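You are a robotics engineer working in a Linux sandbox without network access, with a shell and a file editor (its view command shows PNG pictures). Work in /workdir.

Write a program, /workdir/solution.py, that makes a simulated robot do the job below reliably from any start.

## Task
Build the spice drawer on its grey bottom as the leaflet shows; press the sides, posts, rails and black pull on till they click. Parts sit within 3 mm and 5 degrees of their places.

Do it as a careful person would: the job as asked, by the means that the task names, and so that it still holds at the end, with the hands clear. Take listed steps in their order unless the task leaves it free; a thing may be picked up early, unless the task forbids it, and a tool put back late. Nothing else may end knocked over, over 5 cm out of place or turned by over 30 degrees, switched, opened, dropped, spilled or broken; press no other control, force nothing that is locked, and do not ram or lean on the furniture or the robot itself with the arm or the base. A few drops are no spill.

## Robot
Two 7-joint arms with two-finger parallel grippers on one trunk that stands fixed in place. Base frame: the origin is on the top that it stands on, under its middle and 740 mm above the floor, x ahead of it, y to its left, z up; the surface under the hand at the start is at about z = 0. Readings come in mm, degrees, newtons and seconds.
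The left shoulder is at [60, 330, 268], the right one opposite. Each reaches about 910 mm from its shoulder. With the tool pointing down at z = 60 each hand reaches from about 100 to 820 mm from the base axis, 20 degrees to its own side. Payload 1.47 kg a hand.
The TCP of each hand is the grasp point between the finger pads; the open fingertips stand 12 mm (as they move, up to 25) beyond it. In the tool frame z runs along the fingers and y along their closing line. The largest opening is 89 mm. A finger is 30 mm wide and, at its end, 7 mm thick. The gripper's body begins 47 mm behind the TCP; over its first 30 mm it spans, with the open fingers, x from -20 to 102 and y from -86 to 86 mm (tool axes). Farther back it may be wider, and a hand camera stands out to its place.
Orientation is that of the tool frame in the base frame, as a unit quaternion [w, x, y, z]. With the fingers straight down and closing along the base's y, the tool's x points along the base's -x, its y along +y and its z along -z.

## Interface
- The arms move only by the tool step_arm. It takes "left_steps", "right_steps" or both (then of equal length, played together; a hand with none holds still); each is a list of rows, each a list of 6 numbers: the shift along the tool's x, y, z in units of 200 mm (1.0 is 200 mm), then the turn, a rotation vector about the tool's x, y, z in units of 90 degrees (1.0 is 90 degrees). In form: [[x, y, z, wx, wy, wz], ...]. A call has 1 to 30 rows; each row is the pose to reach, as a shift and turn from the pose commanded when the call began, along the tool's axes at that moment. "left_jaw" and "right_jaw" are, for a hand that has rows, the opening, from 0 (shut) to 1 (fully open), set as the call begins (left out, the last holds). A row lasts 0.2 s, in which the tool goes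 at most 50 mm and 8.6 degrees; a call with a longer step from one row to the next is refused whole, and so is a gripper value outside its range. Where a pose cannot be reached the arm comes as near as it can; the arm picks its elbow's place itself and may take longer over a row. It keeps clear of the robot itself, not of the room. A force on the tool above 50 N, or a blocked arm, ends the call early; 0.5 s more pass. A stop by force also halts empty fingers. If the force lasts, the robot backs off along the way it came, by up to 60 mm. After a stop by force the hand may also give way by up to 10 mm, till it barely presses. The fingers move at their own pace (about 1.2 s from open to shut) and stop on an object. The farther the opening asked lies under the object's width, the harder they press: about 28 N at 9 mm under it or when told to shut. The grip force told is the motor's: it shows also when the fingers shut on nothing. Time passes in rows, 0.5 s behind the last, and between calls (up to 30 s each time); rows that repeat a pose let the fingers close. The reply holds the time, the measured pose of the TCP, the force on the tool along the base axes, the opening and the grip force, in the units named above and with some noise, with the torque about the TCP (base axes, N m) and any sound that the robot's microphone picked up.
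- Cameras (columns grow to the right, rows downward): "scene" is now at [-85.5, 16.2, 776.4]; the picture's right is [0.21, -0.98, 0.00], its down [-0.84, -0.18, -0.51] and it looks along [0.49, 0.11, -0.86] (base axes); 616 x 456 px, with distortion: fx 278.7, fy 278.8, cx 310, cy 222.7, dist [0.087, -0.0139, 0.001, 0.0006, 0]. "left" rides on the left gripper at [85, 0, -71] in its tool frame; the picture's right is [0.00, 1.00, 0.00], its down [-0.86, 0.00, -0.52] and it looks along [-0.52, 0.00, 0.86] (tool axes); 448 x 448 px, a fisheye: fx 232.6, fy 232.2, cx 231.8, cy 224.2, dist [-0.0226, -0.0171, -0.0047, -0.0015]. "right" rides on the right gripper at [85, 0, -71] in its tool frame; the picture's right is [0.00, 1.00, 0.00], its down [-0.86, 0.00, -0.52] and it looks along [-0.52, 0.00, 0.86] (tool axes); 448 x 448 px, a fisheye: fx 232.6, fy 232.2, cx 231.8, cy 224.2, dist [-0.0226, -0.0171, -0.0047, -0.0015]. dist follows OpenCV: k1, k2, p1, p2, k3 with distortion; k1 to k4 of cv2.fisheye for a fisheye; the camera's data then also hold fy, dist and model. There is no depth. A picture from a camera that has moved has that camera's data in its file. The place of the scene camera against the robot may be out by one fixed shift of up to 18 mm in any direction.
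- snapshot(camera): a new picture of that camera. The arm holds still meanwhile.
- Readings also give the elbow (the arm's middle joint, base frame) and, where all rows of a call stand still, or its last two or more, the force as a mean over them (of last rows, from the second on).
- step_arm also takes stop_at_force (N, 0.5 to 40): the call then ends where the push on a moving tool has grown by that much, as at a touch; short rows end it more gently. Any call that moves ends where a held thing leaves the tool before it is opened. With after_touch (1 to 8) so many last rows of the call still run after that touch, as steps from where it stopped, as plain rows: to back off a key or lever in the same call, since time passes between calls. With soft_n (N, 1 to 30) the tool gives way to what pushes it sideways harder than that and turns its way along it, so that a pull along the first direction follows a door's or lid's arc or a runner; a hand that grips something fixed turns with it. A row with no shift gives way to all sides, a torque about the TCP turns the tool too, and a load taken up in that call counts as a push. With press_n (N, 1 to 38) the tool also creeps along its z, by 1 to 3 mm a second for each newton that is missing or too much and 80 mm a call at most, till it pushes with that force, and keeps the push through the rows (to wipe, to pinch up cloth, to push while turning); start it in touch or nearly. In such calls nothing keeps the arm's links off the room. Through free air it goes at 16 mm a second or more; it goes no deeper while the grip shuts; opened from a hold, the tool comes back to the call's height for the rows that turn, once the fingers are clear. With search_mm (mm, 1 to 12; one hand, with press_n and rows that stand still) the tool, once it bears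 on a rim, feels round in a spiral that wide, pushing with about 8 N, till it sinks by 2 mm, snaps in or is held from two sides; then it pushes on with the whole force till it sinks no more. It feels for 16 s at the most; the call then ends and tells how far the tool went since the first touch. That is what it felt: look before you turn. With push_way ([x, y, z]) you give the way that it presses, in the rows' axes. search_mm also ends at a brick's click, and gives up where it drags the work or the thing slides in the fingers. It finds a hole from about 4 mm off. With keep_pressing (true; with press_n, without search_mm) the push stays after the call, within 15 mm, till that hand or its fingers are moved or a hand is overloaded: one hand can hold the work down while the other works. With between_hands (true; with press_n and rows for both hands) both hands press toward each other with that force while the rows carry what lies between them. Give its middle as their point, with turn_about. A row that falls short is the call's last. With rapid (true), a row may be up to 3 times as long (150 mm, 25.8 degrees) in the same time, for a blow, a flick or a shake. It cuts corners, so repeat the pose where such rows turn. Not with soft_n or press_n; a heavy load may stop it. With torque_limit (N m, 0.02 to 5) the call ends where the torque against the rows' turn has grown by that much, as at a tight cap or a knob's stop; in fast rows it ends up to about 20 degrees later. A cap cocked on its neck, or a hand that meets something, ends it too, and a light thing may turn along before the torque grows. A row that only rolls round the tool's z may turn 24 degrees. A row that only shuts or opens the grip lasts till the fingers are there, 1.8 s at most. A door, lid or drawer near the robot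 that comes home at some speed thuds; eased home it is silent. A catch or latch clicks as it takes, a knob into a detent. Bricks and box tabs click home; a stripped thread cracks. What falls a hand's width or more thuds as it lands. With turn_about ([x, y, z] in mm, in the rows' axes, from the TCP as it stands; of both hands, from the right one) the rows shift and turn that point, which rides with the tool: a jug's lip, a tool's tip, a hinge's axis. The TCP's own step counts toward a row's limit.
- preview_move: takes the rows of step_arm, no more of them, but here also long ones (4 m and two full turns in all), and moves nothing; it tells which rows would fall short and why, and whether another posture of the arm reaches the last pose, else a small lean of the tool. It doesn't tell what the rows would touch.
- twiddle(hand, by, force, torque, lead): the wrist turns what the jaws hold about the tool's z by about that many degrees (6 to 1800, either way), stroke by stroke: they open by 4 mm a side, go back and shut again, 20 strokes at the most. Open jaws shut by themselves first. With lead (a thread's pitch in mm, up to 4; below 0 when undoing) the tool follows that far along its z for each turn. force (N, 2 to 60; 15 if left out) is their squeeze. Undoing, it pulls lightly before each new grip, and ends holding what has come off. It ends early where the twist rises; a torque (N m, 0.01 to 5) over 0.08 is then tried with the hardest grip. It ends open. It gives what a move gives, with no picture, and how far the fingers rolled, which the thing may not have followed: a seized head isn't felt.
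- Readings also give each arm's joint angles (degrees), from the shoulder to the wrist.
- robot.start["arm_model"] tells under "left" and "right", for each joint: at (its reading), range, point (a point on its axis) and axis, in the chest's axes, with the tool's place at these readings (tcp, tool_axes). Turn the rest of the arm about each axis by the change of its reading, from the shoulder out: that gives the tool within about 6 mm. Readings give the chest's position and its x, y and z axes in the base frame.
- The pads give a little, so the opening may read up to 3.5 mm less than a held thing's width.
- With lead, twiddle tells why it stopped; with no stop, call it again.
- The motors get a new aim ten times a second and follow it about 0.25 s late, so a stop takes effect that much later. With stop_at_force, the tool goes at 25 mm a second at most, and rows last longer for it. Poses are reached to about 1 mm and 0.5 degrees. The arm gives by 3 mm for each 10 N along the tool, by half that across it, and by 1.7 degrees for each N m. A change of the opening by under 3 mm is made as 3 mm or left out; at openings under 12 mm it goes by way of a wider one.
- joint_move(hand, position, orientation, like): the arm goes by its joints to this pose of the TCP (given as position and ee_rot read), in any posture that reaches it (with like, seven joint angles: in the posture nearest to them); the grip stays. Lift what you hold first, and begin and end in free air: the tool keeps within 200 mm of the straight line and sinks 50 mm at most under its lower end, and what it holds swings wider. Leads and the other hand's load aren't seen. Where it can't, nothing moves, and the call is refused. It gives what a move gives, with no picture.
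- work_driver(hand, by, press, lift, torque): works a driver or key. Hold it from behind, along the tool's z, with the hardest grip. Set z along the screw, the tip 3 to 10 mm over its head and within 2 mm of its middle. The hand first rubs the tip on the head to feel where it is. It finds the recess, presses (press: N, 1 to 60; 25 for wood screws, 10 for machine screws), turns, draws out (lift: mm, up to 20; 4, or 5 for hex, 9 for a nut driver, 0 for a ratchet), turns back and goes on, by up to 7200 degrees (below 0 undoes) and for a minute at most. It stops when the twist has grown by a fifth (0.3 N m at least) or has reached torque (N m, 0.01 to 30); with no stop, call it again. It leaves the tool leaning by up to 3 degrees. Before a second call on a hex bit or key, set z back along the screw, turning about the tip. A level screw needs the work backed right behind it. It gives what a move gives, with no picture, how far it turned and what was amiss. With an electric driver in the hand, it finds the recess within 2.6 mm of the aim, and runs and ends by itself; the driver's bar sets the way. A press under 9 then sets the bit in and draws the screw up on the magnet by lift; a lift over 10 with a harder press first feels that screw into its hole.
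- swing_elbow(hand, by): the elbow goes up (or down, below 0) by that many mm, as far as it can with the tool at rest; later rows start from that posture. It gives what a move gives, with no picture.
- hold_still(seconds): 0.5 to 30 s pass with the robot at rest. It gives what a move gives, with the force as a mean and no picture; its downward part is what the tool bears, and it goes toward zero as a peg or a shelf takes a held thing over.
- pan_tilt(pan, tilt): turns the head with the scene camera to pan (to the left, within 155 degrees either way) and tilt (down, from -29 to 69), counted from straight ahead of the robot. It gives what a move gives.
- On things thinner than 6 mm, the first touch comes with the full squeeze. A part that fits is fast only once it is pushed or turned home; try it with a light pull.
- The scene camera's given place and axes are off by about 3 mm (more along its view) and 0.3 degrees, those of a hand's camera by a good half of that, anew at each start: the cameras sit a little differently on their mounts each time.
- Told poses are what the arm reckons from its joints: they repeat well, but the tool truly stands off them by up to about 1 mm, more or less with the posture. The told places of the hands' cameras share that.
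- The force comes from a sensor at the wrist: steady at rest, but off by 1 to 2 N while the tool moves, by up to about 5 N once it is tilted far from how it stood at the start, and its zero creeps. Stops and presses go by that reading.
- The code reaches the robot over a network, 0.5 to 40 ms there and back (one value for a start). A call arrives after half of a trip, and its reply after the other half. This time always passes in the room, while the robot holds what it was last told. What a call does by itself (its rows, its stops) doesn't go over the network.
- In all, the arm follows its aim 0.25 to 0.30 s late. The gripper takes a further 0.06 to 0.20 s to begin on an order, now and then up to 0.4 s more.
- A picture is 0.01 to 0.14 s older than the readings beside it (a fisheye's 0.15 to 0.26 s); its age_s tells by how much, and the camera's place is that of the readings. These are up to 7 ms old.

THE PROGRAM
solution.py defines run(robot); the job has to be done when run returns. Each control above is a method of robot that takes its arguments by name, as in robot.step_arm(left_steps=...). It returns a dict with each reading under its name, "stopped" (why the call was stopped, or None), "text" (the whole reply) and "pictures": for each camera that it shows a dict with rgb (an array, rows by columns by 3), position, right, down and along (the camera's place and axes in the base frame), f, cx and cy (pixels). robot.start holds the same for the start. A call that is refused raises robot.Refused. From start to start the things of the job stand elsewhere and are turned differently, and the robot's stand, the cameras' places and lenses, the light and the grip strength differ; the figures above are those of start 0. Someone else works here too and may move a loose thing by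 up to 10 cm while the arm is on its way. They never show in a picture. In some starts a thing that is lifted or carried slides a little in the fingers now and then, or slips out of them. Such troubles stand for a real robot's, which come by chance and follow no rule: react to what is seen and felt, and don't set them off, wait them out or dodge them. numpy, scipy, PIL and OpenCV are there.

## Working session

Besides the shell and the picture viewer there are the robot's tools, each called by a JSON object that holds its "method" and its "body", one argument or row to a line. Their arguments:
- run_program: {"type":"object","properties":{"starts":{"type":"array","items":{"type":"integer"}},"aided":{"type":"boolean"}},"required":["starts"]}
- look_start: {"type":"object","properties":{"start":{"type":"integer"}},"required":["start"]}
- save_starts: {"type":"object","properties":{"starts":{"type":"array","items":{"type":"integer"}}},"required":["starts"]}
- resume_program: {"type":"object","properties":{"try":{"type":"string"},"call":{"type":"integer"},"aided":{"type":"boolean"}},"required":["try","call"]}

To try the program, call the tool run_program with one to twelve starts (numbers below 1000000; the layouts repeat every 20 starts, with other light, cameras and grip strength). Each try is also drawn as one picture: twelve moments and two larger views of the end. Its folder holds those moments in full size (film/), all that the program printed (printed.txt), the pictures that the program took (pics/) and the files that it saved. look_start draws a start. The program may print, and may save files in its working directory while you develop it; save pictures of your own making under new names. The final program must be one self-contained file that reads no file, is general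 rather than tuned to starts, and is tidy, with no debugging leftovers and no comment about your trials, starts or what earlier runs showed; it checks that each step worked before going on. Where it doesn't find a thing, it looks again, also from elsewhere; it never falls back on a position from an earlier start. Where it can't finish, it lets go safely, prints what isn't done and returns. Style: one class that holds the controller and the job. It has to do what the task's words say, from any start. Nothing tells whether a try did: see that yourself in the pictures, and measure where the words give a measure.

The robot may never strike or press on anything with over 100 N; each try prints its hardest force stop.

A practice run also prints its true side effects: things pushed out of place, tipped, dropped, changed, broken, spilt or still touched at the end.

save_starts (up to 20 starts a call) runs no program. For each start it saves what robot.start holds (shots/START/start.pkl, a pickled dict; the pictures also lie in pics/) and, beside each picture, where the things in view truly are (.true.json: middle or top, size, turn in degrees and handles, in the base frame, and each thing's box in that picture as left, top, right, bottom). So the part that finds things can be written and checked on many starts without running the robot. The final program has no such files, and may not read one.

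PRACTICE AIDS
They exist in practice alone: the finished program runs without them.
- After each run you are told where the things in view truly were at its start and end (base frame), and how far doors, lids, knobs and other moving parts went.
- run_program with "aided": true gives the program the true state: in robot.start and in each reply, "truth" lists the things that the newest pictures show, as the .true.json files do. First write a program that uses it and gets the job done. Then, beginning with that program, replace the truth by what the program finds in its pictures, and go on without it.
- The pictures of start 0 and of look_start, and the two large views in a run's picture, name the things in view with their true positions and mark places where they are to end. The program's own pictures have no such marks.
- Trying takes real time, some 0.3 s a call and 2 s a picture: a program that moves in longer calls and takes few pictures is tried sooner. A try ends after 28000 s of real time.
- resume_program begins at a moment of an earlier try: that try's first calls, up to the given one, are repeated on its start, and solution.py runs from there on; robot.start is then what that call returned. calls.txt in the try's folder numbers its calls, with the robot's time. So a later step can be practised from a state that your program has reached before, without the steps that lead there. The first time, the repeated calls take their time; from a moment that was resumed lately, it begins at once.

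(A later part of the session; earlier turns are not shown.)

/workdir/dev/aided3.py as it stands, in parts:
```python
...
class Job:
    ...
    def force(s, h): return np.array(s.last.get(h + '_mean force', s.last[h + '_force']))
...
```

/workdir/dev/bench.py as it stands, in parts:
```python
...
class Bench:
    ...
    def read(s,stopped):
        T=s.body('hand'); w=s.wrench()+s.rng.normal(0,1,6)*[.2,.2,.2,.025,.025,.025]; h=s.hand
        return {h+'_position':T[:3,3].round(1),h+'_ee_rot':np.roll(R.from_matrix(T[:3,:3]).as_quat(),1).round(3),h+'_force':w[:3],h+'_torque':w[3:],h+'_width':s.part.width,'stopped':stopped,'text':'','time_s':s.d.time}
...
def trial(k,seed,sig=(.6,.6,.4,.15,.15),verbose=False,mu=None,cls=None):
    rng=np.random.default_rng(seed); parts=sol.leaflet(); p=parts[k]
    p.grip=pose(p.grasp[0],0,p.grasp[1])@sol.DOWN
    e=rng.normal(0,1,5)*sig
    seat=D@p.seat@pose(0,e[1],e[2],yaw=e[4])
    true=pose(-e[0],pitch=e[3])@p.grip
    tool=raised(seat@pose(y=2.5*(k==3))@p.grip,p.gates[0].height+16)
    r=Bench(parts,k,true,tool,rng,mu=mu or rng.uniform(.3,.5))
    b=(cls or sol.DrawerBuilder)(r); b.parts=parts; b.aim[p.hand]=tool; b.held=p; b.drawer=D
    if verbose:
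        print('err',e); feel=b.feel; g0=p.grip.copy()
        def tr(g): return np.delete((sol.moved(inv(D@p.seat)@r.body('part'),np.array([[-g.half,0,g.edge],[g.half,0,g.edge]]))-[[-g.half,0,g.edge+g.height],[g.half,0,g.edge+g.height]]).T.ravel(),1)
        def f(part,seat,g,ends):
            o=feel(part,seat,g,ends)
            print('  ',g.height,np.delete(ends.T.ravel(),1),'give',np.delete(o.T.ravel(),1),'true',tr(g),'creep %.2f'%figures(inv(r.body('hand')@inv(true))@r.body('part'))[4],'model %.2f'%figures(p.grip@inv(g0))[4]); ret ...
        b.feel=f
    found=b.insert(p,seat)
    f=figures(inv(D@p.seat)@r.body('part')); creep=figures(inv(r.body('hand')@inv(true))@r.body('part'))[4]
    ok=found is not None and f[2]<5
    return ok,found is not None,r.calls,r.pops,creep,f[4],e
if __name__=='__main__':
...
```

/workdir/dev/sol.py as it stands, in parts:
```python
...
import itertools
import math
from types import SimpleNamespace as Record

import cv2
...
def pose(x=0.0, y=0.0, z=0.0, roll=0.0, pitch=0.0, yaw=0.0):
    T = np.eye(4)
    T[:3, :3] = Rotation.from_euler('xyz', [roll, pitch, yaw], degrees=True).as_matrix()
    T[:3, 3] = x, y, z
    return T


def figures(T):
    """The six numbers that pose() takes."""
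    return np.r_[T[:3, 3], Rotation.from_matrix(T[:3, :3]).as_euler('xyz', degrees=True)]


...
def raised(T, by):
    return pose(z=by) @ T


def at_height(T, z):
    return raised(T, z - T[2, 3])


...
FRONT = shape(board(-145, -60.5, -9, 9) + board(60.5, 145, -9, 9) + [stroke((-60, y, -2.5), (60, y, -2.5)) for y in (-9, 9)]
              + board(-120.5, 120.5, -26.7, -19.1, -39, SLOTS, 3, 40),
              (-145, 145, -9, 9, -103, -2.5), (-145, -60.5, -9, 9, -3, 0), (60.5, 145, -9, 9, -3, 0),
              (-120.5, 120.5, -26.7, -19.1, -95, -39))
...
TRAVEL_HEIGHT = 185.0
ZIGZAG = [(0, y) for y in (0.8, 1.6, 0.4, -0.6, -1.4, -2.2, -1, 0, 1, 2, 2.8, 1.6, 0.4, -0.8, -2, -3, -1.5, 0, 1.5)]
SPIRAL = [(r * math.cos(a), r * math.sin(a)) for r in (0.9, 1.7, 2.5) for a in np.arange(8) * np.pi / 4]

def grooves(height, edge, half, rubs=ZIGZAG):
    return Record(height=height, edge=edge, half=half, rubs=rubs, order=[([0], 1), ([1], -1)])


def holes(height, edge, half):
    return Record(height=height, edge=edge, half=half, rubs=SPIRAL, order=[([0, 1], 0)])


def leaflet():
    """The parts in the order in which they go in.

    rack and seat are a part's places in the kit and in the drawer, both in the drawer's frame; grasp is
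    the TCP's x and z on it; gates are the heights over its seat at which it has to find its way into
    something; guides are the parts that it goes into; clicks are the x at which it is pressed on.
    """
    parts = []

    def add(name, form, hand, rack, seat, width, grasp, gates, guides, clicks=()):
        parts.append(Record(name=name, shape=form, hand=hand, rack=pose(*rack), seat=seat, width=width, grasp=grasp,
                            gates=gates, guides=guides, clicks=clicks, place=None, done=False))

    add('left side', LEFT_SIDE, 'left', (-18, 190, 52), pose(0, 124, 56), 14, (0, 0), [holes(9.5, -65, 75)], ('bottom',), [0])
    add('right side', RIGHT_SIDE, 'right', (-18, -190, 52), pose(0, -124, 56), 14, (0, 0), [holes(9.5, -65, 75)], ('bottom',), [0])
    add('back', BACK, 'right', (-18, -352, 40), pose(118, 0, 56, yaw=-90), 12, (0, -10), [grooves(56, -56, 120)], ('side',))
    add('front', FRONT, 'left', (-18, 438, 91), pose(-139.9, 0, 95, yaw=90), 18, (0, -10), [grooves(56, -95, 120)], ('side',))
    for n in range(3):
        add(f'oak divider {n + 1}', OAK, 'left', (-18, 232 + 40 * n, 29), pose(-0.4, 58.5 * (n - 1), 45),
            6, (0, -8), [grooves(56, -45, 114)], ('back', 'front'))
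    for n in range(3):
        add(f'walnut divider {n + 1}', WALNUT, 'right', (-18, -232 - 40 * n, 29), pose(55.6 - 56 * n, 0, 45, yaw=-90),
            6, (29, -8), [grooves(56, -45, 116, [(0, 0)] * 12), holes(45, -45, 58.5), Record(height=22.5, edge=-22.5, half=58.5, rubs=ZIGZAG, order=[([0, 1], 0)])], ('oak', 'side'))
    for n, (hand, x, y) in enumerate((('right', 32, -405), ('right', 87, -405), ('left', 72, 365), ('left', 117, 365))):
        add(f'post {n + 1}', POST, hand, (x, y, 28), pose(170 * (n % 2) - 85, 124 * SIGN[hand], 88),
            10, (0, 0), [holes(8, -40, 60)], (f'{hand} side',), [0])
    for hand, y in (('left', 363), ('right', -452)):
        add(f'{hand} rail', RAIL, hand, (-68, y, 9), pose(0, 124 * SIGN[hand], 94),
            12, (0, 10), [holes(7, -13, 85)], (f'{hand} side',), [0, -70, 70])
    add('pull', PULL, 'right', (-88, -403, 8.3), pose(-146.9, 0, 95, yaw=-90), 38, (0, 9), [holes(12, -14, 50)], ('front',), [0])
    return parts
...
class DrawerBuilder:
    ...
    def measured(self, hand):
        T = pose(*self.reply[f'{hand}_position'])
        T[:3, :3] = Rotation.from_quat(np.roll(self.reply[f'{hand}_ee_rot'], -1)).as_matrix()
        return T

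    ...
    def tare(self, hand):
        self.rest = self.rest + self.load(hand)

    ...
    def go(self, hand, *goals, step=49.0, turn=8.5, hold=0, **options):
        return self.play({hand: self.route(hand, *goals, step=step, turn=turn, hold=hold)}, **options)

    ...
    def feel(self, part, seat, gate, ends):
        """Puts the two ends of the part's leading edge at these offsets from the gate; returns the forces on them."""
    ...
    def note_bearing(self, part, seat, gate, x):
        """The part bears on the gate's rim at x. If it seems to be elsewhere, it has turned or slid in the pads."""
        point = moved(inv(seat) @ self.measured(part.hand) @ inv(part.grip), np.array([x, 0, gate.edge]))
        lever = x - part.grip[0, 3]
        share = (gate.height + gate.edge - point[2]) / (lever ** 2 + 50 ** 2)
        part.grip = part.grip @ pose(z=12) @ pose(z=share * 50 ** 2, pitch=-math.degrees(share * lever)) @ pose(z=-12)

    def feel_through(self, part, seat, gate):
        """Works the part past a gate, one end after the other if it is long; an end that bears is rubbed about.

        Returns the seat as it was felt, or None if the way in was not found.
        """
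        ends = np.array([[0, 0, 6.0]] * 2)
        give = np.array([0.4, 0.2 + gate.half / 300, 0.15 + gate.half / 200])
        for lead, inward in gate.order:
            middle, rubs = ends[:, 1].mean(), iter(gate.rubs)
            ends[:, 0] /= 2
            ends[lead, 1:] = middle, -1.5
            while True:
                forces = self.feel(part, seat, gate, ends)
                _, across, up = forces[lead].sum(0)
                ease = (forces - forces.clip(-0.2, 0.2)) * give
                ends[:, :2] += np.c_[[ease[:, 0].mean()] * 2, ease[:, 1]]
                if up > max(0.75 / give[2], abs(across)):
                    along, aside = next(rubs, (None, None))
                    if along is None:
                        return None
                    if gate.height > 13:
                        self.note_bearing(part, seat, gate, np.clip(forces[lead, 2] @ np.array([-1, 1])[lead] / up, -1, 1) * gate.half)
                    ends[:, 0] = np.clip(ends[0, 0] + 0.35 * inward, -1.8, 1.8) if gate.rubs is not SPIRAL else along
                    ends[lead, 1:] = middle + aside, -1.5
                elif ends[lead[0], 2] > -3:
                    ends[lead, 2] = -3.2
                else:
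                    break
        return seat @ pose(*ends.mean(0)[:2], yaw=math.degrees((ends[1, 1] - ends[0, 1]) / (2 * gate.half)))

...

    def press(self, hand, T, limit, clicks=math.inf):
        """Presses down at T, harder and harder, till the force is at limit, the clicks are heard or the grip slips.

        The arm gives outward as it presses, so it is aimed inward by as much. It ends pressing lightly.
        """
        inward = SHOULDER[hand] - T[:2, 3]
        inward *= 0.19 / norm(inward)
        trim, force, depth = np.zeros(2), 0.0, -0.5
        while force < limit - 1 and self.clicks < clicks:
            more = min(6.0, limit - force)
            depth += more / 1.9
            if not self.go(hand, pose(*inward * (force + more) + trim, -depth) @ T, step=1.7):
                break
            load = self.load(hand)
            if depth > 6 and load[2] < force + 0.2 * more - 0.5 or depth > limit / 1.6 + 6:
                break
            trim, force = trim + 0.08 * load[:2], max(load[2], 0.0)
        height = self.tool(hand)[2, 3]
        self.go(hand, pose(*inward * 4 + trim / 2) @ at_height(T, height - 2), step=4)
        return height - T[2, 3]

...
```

```bash
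cd /workdir && echo "cmd: along acrossA acrossB overA overB"; for s in "3 8" "5 13" "5 24"; do python dev/bench.py v $s | cut -c1-170 | sed 's/   56 //; s/give/F/; s/  */ /g'; done
```

```text
cmd: along acrossA acrossB overA overB
err [-1.04 -0.8 -0.54 -0.05 -0.35]
[ 0. 0. 0. -1.5 6. ] F [0.85 1.12 2.03 4.82 0.19] true [-1.8 -0.35 -0.88 0.04 3.27] creep 0.43 model 0.00
[ 0.61 0.8 1.1 -1.5 6. ] F [-0.43 -0.22 0.77 3.97 0.76] true [-1.68 -0.35 -0.84 -0.08 2.91] creep 0.72 model -0.18
[ 0.87 1.6 1.44 -1.5 6. ] F [ 0.52 -1.25 0.15 4.65 0.15] true [-1.86 -0.29 -0.57 -0.11 3.29] creep 1.00 model -0.51
[ 1.35 0.4 1.44 -1.5 6. ] F [-0.32 0.09 0.23 3.69 0.35] true [-1.72 -0.29 -0.84 -0.06 2.74] creep 1.26 model -0.70
[ 1.65 -0.6 1.46 -1.5 6. ] F [-0.51 0.28 0.12 3.43 0.16] true [-1.33 -0.32 -0.28 -0.03 2.26] creep 1.55 model -0.86
[ 1.8 -1.4 1.46 -1.5 6. ] F [-0.35 0.8 0.05 3.29 -0.07] true [-1.25 -0.36 0.04 -0.01 2.3 ] creep 1.87 model -1.18
[ 1.8 -2.2 1.46 -1.5 6. ] F [ 0.25 1.72 -0.1 3.74 -0.28] true [-1.39 -0.85 -0.24 0.02 1.61] creep 2.13 model -1.42
[ 1.8 -1. 1.46 -1.5 6. ] F [ 0.72 -0.06 -0.04 4.51 0.34] true [-1.44 -0.85 0.06 -0.04 2.06] creep 2.29 model -1.65
[ 1.8 0. 1.46 -1.5 6. ] F [-0.4 -0.21 0. 3.06 -0.13] true [-1.24 -0.81 0.37 -0.04 1.88] creep 2.40 model -1.78
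[ 1.8 1. 1.46 -1.5 6. ] F [ 0.6 -0.68 -0. 3.59 -0.12] true [-1.82 -0.48 0.59 -0.07 2.25] creep 2.50 model -1.88
[ 1.8 2. 1.46 -1.5 6. ] F [ 0.13 -1.42 -0.1 3.72 0.18] true [-2.2 0.72 0.63 -0.03 1.36] creep 2.71 model -1.94
[ 1.8 2.8 1.46 -1.5 6. ] F [-0.38 -1.15 0.15 3.36 0.06] true [-1.57 1.5 0.06 -0.02 1.07] creep 2.94 model -2.17
[ 1.8 1.6 1.46 -1.5 6. ] F [-0.44 -0.41 -0.17 3.1 0.13] true [-1.58 1.51 0.42 -0. 0.97] creep 3.06 model -2.33
[ 1.8 0.4 1.46 -1.5 6. ] F [-0.1 1.44 -0.11 3.27 0.16] true [-1.53 1.5 -0. 0.1 0.98] creep 3.24 model -2.46
[ 1.8 -0.8 1.46 -1.5 6. ] F [-0.15 1.29 0.06 2.54 -0.09] true [-1.49 0.33 0.29 0.1 1.03] creep 3.33 model -2.49
[ 1.8 -2. 1.46 -1.5 6. ] F [0.22 1.45 0.02 2.7 0.24] true [-1.51 -0.86 0.34 0.1 0.86] creep 3.41 model -2.56
[ 1.8 -3. 1.46 -1.5 6. ] F [ 0.93 3.12 -0.07 4.12 0.19] true [-1.55 -0.87 -0.08 0.1 0.8 ] creep 3.58 model -2.67
[ 1.8 -1.5 1.46 -1.5 6. ] F [1.11 2.06 0.27 4.65 0.33] true [-1.59 -0.89 -0.58 0.04 0.26] creep 3.72 model -2.80
[ 1.8 0. 1.5 -1.5 6. ] F [0.79 0.31 0.11 4.46 0. ] true [-1.75 -0.86 -0.21 -0.04 0.03] creep 3.85 model -2.93
[ 1.8 1.5 1.5 -1.5 6. ] F [ 0.39 -1.33 0.26 3.98 0.17] true [-1.91 -0.55 -0.05 -0.11 -0.2 ] creep 4.01 model -3.08
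(False, False, 21, 0, np.float64(4.005048847238272), np.float64(0.021678996979283802), array([-1.04, -0.8 , -0.54, -0.05, -0.35]))
err [ 1.1 -1.85 0.38 0.01 0.2 ]
[ 0. 0. 0. -1.5 6. ] F [0.66 0.37 0.02 2.27 0.09] true [ 1.43 -1.98 -1.1 0.1 6.81] creep 0.05 model 0.00
[ 0.53 0.8 0. -1.5 6. ] F [ 0.03 -0.22 0.1 2.38 0.2 ] true [ 1.63 -1.99 -1.31 0.09 6.92] creep 0.10 model -0.16
[ 0.88 1.6 0. -1.5 6. ] F [ 0.12 -0.9 0.01 2.2 0.28] true [ 1.58 -1.3 -0.67 0.09 6.8 ] creep 0.17 model -0.26
[ 1.23 0.4 0. -1.5 6. ] F [-0.1 0.07 -0.15 0.05 0.3 ] true [ 2.49 -1.58 -1.09 -1.28 6.94] creep 0.20 model -0.26
[ 1.23 0.4 0. -3.2 6. ] F [-0.05 0.2 -0.23 0.09 0. ] true [ 2.87 -1.53 -1.09 -2.84 7.49] creep 0.20 model -0.26
[ 0.62 0.4 0.19 -3.2 -1.5 ] F [0.69 0.14 0.14 0.93 0.2 ] true [ 1.82 -1.85 -1.4 -3.09 0.03] creep 0.20 model -0.26
[ 0.81 0.4 0.19 -3.2 -3.2 ] F [-0.82 0.17 0.07 -0.15 3.34] true [ 2.18 -1.88 -1.4 -3.63 0.02] creep 0.10 model -0.26
[ 0.21 0.4 0.99 -3.2 -1.5 ] F [ 0.66 0.37 -0.51 0.49 1.32] true [ 1.82 -2.07 -1.36 -3.24 0.03] creep 0.02 model 0.01
[ 0.05 0.5 1.79 -3.2 -1.5 ] F [ 0.63 -0.29 -0.94 0.68 1.05] true [ 1.81 -2. 0.03 -3.25 -0.02] creep -0.01 model 0.08
[-0.13 0.45 0.59 -3.2 -1.5 ] F [0.67 0.72 1.07 0.48 1.61] true [ 1.82 -2.12 -0.01 -3.45 -0.03] creep -0.04 model 0.12
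[-0.29 0.75 -0.41 -3.2 -1.5 ] F [ 0.64 -0.21 1.19 0.5 2.15] true [ 1.82 -2.1 -0.29 -3.3 -0.04] creep -0.11 model 0.16
[-0.47 0.74 -1.21 -3.2 -1.5 ] F [2.61 0.67 2.67 1.73 1.04] true [ 1.78 -2.11 -0.8 -3.04 -0.03] creep -0.21 model 0.22
[ 0.5 1.01 0.23 -3.2 -3.2 ] F [-0.88 0.16 -0.08 -0.06 3.2 ] true [ 2.08 -1.02 -0.79 -4.94 -0.05] creep -0.88 model 0.22
[-0.13 1.01 -2.01 -3.2 -1.5 ] F [1.13 0.68 2.87 0.44 1.78] true [ 1.85 -1.66 -0.82 -4.32 -0.04] creep -1.08 model 0.84
[ 0.25 1.29 -0.46 -3.2 -3.2 ] F [-0.88 0.41 1.61 -0.15 2.84] true [ 2.01 -1.26 -0.81 -5.6 -0.06] creep -1.63 model 0.84
[-0.37 1.41 -0.81 -3.2 -1.5 ] F [ 1.49 -0.06 1.24 0.34 1.42] true [ 1.86 -1.34 -0.82 -4.74 -0.04] creep -2.08 model 1.45
[-0.21 1.41 0.19 -3.2 -1.5 ] F [ 1.56 -0.07 0.95 0.96 2.05] true [ 1.83 -1.38 -0.81 -4.13 -0.04] creep -2.31 model 1.82
[-0.01 1.41 1.19 -3.2 -1.5 ] F [ 0.4 -0.44 -0.65 0.44 2.27] true [ 1.86 -0.71 -0.78 -4.19 -0.04] creep -2.46 model 1.98
[-0.28 1.27 2.19 -3.2 -1.5 ] F [ 0.3 0.51 -1.15 0.57 1.98] true [ 1.86 -1.12 -0.19 -4.24 -0.04] creep -2.53 model 2.07
[-0.59 1.45 2.99 -3.2 -1.5 ] F [ 1.57 -0.64 -2.09 1.14 1.94] true [ 1.8 -1.11 0.93 -3.89 -0.04] creep -2.69 model 2.17
[-0.04 1.2 1.89 -3.2 -3.2 ] F [ 0.77 -0.31 0.11 1.87 4.4 ] true [ 1.81 -1.04 0.91 -4.2 -0.06] creep -2.93 model 2.17
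[-0.16 1.13 1.79 -3.2 -1.5 ] F [-0.77 0.22 -0.01 0.21 3.07] true [ 2.12 -1.07 0.9 -5.45 -0.05] creep -3.07 model 2.55
[-0.74 1.14 0.59 -3.2 -1.5 ] F [ 1.04 -0.08 1.52 0.93 2.31] true [ 1.89 -1.25 0.27 -5.41 -0.04] creep -3.19 model 2.61
[-0.75 1.14 -0.61 -3.2 -1.5 ] F [ 2.71 -0.04 1.86 2.07 1.08] true [ 1.85 -1.25 -0.81 -5.44 -0.02] creep -3.20 model 2.71
[ 0.25 1.14 0.36 -3.2 -3.2 ] F [-1.18 0.02 0.44 -0.3 3.48] true [ 2.12 -1.8 -0.78 -7.21 -0.05] creep -3.80 model 2.71
[-0.49 1.14 -1.81 -3.2 -1.5 ] F [1.28 0.32 3.12 0.61 1.58] true [ 1.94 -1.98 -0.83 -6.53 -0.04] creep -4.11 model 3.28
[-0.06 1.21 -0.11 -3.2 -3.2 ] F [-0.5 0.35 0.74 0.03 3. ] true [ 1.99 -1.34 -0.8 -6.57 -0.06] creep -4.36 model 3.28
[-0.53 1.3 -2.81 -3.2 -1.5 ] F [0.84 0.8 4.29 0.5 1.33] true [ 1.93 -1.75 -0.84 -6.18 -0.03] creep -4.52 model 3.68
[-0.27 1.65 -0.44 -3.2 -3.2 ] F [-0.61 -0.27 1.42 0.65 3.78] true [ 1.95 -1.68 -0.81 -6.21 -0.06] creep -4.62 model 3.68
[-0.78 1.61 -1.31 -3.2 -1.5 ] F [ 1.53 -1.26 1.14 1.1 1.08] true [ 1.92 -1.55 -0.82 -6.12 -0.03] creep -4.66 model 3.89
[-0.25 0.99 -0.76 -3.2 -3.2 ] F [-1.14 -0.03 0.96 -0.01 3.27] true [ 2.2 -1. -0.8 -9.41 -0.06] creep -5.61 model 3.89
[-0.97 0.99 0.19 -3.2 -1.5 ] F [1.53 0.28 0.56 0.15 1.2 ] true [ 2.06 -1.13 -0.79 -8.22 -0.02] creep -5.87 model 4.75
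[-0.79 1.03 1.69 -3.2 -1.5 ] F [ 1.68 -0.35 -0.91 0.73 1.1 ] true [ 2.01 -1.16 -0.13 -7.78 -0.03] creep -6.01 model 4.88
(False, False, 34, 0, np.float64(-6.007415461645199), np.float64(-1.946884297173066), array([ 1.1 , -1.85, 0.38, 0.01, 0.2 ]))
err [ 0.81 0.21 -0.47 -0.03 -0.05]
[ 0. 0. 0. -1.5 6. ] F [ 0.66 -0.5 -0.03 3.14 0.04] true [0.29 0.76 0.41 0.05 4.66] creep 0.08 model 0.00
[ 0.53 0.8 0. -1.5 6. ] F [ 0.03 -0.79 -0.13 2. 0.08] true [ 0.94 0.88 0.14 -0.01 5.07] creep 0.12 model 0.11
[ 0.88 1.6 0. -1.5 6. ] F [-0.09 -1.25 0.1 1.5 0.45] true [0.98 1.86 0.71 0.01 5.05] creep 0.15 model 0.10
[ 1.23 0.4 0. -1.5 6. ] F [-0.27 0.27 0.18 2.21 0.04] true [ 1.55 1.48 -0.21 -0.01 4.5 ] creep 0.19 model 0.01
[ 1.56 -0.6 0. -1.5 6. ] F [-0.06 0.56 0.23 1.65 0.33] true [ 1.49 0.55 -0.31 0. 4.99] creep 0.23 model -0.02
[ 1.8 -1.4 0.02 -1.5 6. ] F [-0.08 -0.49 -0.03 0.21 -0.03] true [ 2.42 -0.57 0.42 -1.17 5.32] creep 0.24 model -0.04
[ 1.8 -1.57 0.02 -3.2 6. ] F [ 0.06 -0.29 0.28 0.36 -0.15] true [ 2.75 -0.43 0.27 -2.95 5.39] creep 0.24 model -0.04
[ 0.9 -1.62 -0.78 -3.2 -1.5 ] F [ 0.58 -0.41 0.51 0.8 2.82] true [ 1.83 -1.27 -0.63 -3.37 -0.01] creep 0.14 model -0.04
[ 0.7 -1.74 0.02 -3.2 -1.5 ] F [ 0.12 -0.46 -0.72 0.4 2.13] true [ 1.85 -1.55 -0.62 -4.05 0.02] creep 0.12 model -0.36
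[ 0.35 -1.89 0.82 -3.2 -1.5 ] F [ 1.77 -0.78 -0.97 1.28 1.64] true [ 1.8 -1.56 0.32 -3.83 -0.02] creep 0.04 model -0.29
[ 0.63 -2.23 -0.38 -3.2 -1.5 ] F [1.95 0.51 0.73 1.17 1.48] true [ 1.8 -1.63 0.09 -3.87 -0.02] creep 0.02 model -0.23
[ 0.98 -2.05 -1.38 -3.2 -1.5 ] F [-0.15 -0.46 0.9 -0.11 2.22] true [ 1.87 -1.91 -0.02 -4.29 -0.03] creep 0.00 model -0.23
[ 0.63 -2.2 -2.18 -3.2 -1.5 ] F [-0.14 -0.34 1.49 -0.08 1.84] true [ 1.91 -2.69 -0.85 -4.39 -0.03] creep -0.03 model -0.24
[ 0.28 -2.29 -2.98 -3.2 -1.5 ] F [ 1.77 -1.38 1.3 0.95 1.62] true [ 1.81 -2.67 -0.85 -4.04 -0.02] creep -0.16 model -0.15
[ 0.56 -2.97 -1.78 -3.2 -1.5 ] F [1.96 0.3 1.56 1.47 1.09] true [ 1.81 -2.67 -0.85 -3.88 -0.02] creep -0.21 model -0.13
[ 1.26 -2.91 -0.99 -3.2 -3.2 ] F [-0.87 -0.42 0.89 0.23 3.2 ] true [ 2.28 -3.32 -0.83 -4.99 -0.05] creep -0.67 model -0.13
[ 0.64 -3.04 -0.78 -3.2 -1.5 ] F [ 0.68 -0.53 0.41 0.56 1.65] true [ 1.86 -3.39 -0.85 -4.43 -0.01] creep -0.75 model 0.36
[ 0.48 -3.23 0.22 -3.2 -1.5 ] F [ 0.55 -0.77 -0.84 0.38 2.05] true [ 1.87 -2.91 -0.6 -4.64 -0.03] creep -0.83 model 0.43
[ 0.27 -3.56 1.22 -3.2 -1.5 ] F [ 0.27 -0.42 -0.91 0.51 1.48] true [ 1.9 -3.21 -0.23 -5.02 -0.03] creep -0.85 model 0.47
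[-0.05 -3.68 2.02 -3.2 -1.5 ] F [ 2.22 -0.78 -1.32 1.24 0.91] true [ 1.82 -3.21 0.86 -4.91 -0.02] creep -0.90 model 0.46
[ 0.76 -4.02 1.37 -3.2 -3.2 ] F [-0.09 -0.25 -1.38 0.76 3.24] true [ 1.89 -3.16 0.87 -5.5 -0.06] creep -1.37 model 0.46
[ 0.41 -4.05 0.82 -3.2 -1.5 ] F [1.83 0.7 0.43 1.16 2.27] true [ 1.86 -3.17 0.85 -5.43 -0.04] creep -1.43 model 0.93
[ 0.71 -3.75 -0.38 -3.2 -1.5 ] F [-0.47 -0.71 0.6 -0.14 2.79] true [ 2.36 -3.44 0.62 -5.8 -0.04] creep -1.47 model 0.93
[ 0.25 -4.05 -1.58 -3.2 -1.5 ] F [-0.41 -0.4 1.63 -0.02 2.42] true [ 2.46 -4.19 -0.57 -6.05 -0.04] creep -1.60 model 1.01
[-0.18 -4.16 -2.78 -3.2 -1.5 ] F [ 0.13 -0.14 2.9 -0.06 1.34] true [ 1.93 -4.86 -0.85 -4.87 -0. ] creep -1.65 model 1.15
[-0.18 -4.16 -1.21 -3.2 -3.2 ] F [ 1.77 -1.16 0.38 1.36 3.04] true [ 1.86 -4.64 -0.84 -4.93 -0.03] creep -1.75 model 1.15
[ 0.1 -4.72 -3.78 -3.2 -1.5 ] F [1.83 0.78 4.68 0.95 1.09] true [ 1.84 -4.7 -0.88 -4.66 0.01] creep -1.89 model 1.19
[ 0.75 -4.39 -1.18 -3.2 -3.2 ] F [-0.79 -0.33 0.4 0.09 3.38] true [ 2.43 -3.6 -0.82 -6.97 -0.04] creep -2.61 model 1.19
[ 0.16 -4.46 -2.28 -3.2 -1.5 ] F [ 0.29 -0.42 2.49 0.25 1.84] true [ 2.01 -5. -0.86 -6.51 -0.02] creep -2.71 model 1.90
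[ 0.2 -4.59 -0.95 -3.2 -3.2 ] F [ 0.2 -0.57 1.03 0.23 2.87] true [ 2.04 -4.56 -0.84 -7.06 -0.04] creep -3.01 model 1.90
[-0.15 -4.8 -0.78 -3.2 -1.5 ] F [ 0.33 -0.61 0.77 0.36 1.23] true [ 1.96 -4.57 -0.83 -6.11 -0.01] creep -3.10 model 2.28
[-0.45 -5.04 0.72 -3.2 -1.5 ] F [ 2.11 -0.34 -0.76 1.16 0.64] true [ 1.9 -4.59 -0.21 -5.98 -0.01] creep -3.15 model 2.26
[ 0.31 -5.12 0.4 -3.2 -3.2 ] F [-0.97 -0.27 -0.86 0.32 3.41] true [ 2.07 -3.99 -0.21 -6.72 -0.05] creep -3.35 model 2.26
(False, False, 34, 0, np.float64(-3.3498579678044598), np.float64(-1.6759668760458117), array([ 0.81, 0.21, -0.47, -0.03, -0.05]))
```

```bash
cd /workdir && python - <<'E'
import re
p='/workdir/dev/sol.py'; s=open(p).read()
a=s.index('    def feel_through(self'); b=s.index('    def press(self')
new='''    def lower(self, part, seat, gate, ends, lead, lean=0):
        """Takes the lead ends 3 mm into the gate, rubbing them about on its rim for as long as they bear.

        The part gives way to what guides it, and leans endwise on it with the given force.
        """
        give = np.array([0.25, 0.2 + gate.half / 300, 0.15 + gate.half / 200])
        start, rubs, step = ends.mean(0), iter(gate.rubs), 2.2
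        ends[lead, 1:] = start[1], -1.1
        while True:
            forces = self.feel(part, seat, gate, ends)
            _, across, up = forces[lead].sum(0)
            ends[:, 0] += give[0] * (forces[:, 0].sum() - lean)
            ends[:, 1] += give[1] * (forces[:, 1] - forces[:, 1].clip(-0.25, 0.25))
            if up > max(0.7 / give[2], abs(across)):
                rub = next(rubs, None)
                if rub is None:
                    return False
                if gate.height > 13:
                    self.note_bearing(part, seat, gate, np.clip(forces[lead, 2] @ ENDS[lead] / up, -1, 1) * gate.half)
                if not lean:
                    ends[:, 0] = start[0] + rub[0]
                ends[lead, 1:], step = (start[1] + rub[1], -1.1), 1.1
            elif ends[lead[0], 2] > -3:
                ends[lead, 2] -= step
            else:
                return True

    def feel_through(self, part, seat, gate, first):
        """Works the part past a gate; returns the seat as it was felt, or None if the way in was not found.

        Between two walls, the first end goes in short of its wall and is slid up to it, which makes room for the other.
        """
        inward = -ENDS[first]
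        ends = np.array([[inward * gate.short, 0, 6.0]] * 2)
        if not self.lower(part, seat, gate, ends, [first] if gate.short else [0, 1]):
            return None
        if gate.short:
            ends[:, 0] = inward * 0.6
            for _ in range(6):
                ends[:, 0] -= inward * 0.6
                if inward * self.feel(part, seat, gate, ends)[:, 0].sum() > 0.7:
                    break
            if not self.lower(part, seat, gate, ends, [1 - first], inward * 0.9):
                return None
            ends[:, 0] += inward * 0.7
        return seat @ pose(*ends.mean(0)[:2], yaw=math.degrees(ENDS @ ends[:, 1] / (2 * gate.half)))

    def insert(self, part, seat, first=0):
        """Brings the part down to just over its seat; returns the seat as it was felt, or None if it does not go."""
        hand = part.hand
        clear = seat @ pose(y=2.5 * (part.shape is FRONT)) @ part.grip
        self.go(hand, *(raised(clear, part.gates[0].height + by) for by in (12, 4)), hold=2)
        self.tare(hand)
        seat = seat @ pose(*figures(part.grip @ inv(self.measured(hand)) @ self.aim[hand] @ inv(part.grip)) * [0.7, 0.7, 0, 0, 0, 0.7])
        for gate, below in zip(part.gates, [g.height for g in part.gates[1:]] + [0]):
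            seat = self.feel_through(part, seat, gate, first)
            if seat is None:
                return None
            if gate.height > 13 and not self.go(hand, raised(seat @ part.grip, below + 2.5), step=5, stop_at_force=8):
                return None
        return seat

'''
s=s[:a]+new+s[b:]
a=s.index('def grooves('); b=s.index('def leaflet')
s=s[:a]+'''Gate = namedtuple('Gate', 'height edge half rubs short', defaults=[SPIRAL, 0])


'''+s[b:]
s=s.replace("import math\n","import math\nfrom collections import namedtuple\n").replace("ZIGZAG = ","ENDS = np.array([-1, 1])\nZIGZAG = ")
s=s.replace("holes(","Gate(").replace("grooves(56, -56, 120)","Gate(56, -56, 120, ZIGZAG, 1.5)").replace("grooves(56, -95, 120)","Gate(56, -95, 120, ZIGZAG, 1.5)").replace("grooves(56, -45, 114)","Gate(56, -45, 114, ZIGZAG, 0.9)")
s=s.replace("grooves(56, -45, 116, [(0, 0)] * 12)","Gate(56, -45, 116, [(0, 0)] * 4, 3)").replace("Record(height=22.5, edge=-22.5, half=58.5, rubs=ZIGZAG, order=[([0, 1], 0)])","Gate(22.5, -22.5, 58.5, ZIGZAG)")
open(p,'w').write(s)
p='/workdir/dev/bench.py'; s=open(p).read()
s=s.replace("    found=b.insert(p,seat)\n","""    for tries in range(3):
        found=b.insert(p,seat,tries%2)
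        if found is not None: break
        b.go(p.hand,sol.at_height(b.aim[p.hand],(seat@p.grip)[2,3]+p.gates[0].height+14),step=8)
""").replace("creep,f[4],e","creep,f[4],tries,e").replace("o[:6]","o[:7]").replace("'bad',","'retried',[i for i,o in enumerate(out) if o[6]],'bad',")
open(p,'w').write(s)
E
time python dev/bench.py 2,3,5,8 40
```

```text
back ok 40/40 false 0 calls 18.3 max 76 popped 38 creep 0.36 max 2.76 tilt max 0.51 retried [13, 26] bad []
front ok 38/40 false 0 calls 19.4 max 88 popped 29 creep 1.07 max 10.95 tilt max 0.60 retried [13, 26] bad [13, 26]
oak divider 2 ok 39/40 false 0 calls 21.1 max 88 popped 0 creep 0.55 max 4.92 tilt max 1.51 retried [3, 13, 27, 30] bad [13]
walnut divider 2 ok 40/40 false 0 calls 22.6 max 59 popped 26 creep 0.16 max 0.81 tilt max 0.55 retried [36] bad []
real	4m47.325s
user	8m33.180s
sys	0m0.273s
```

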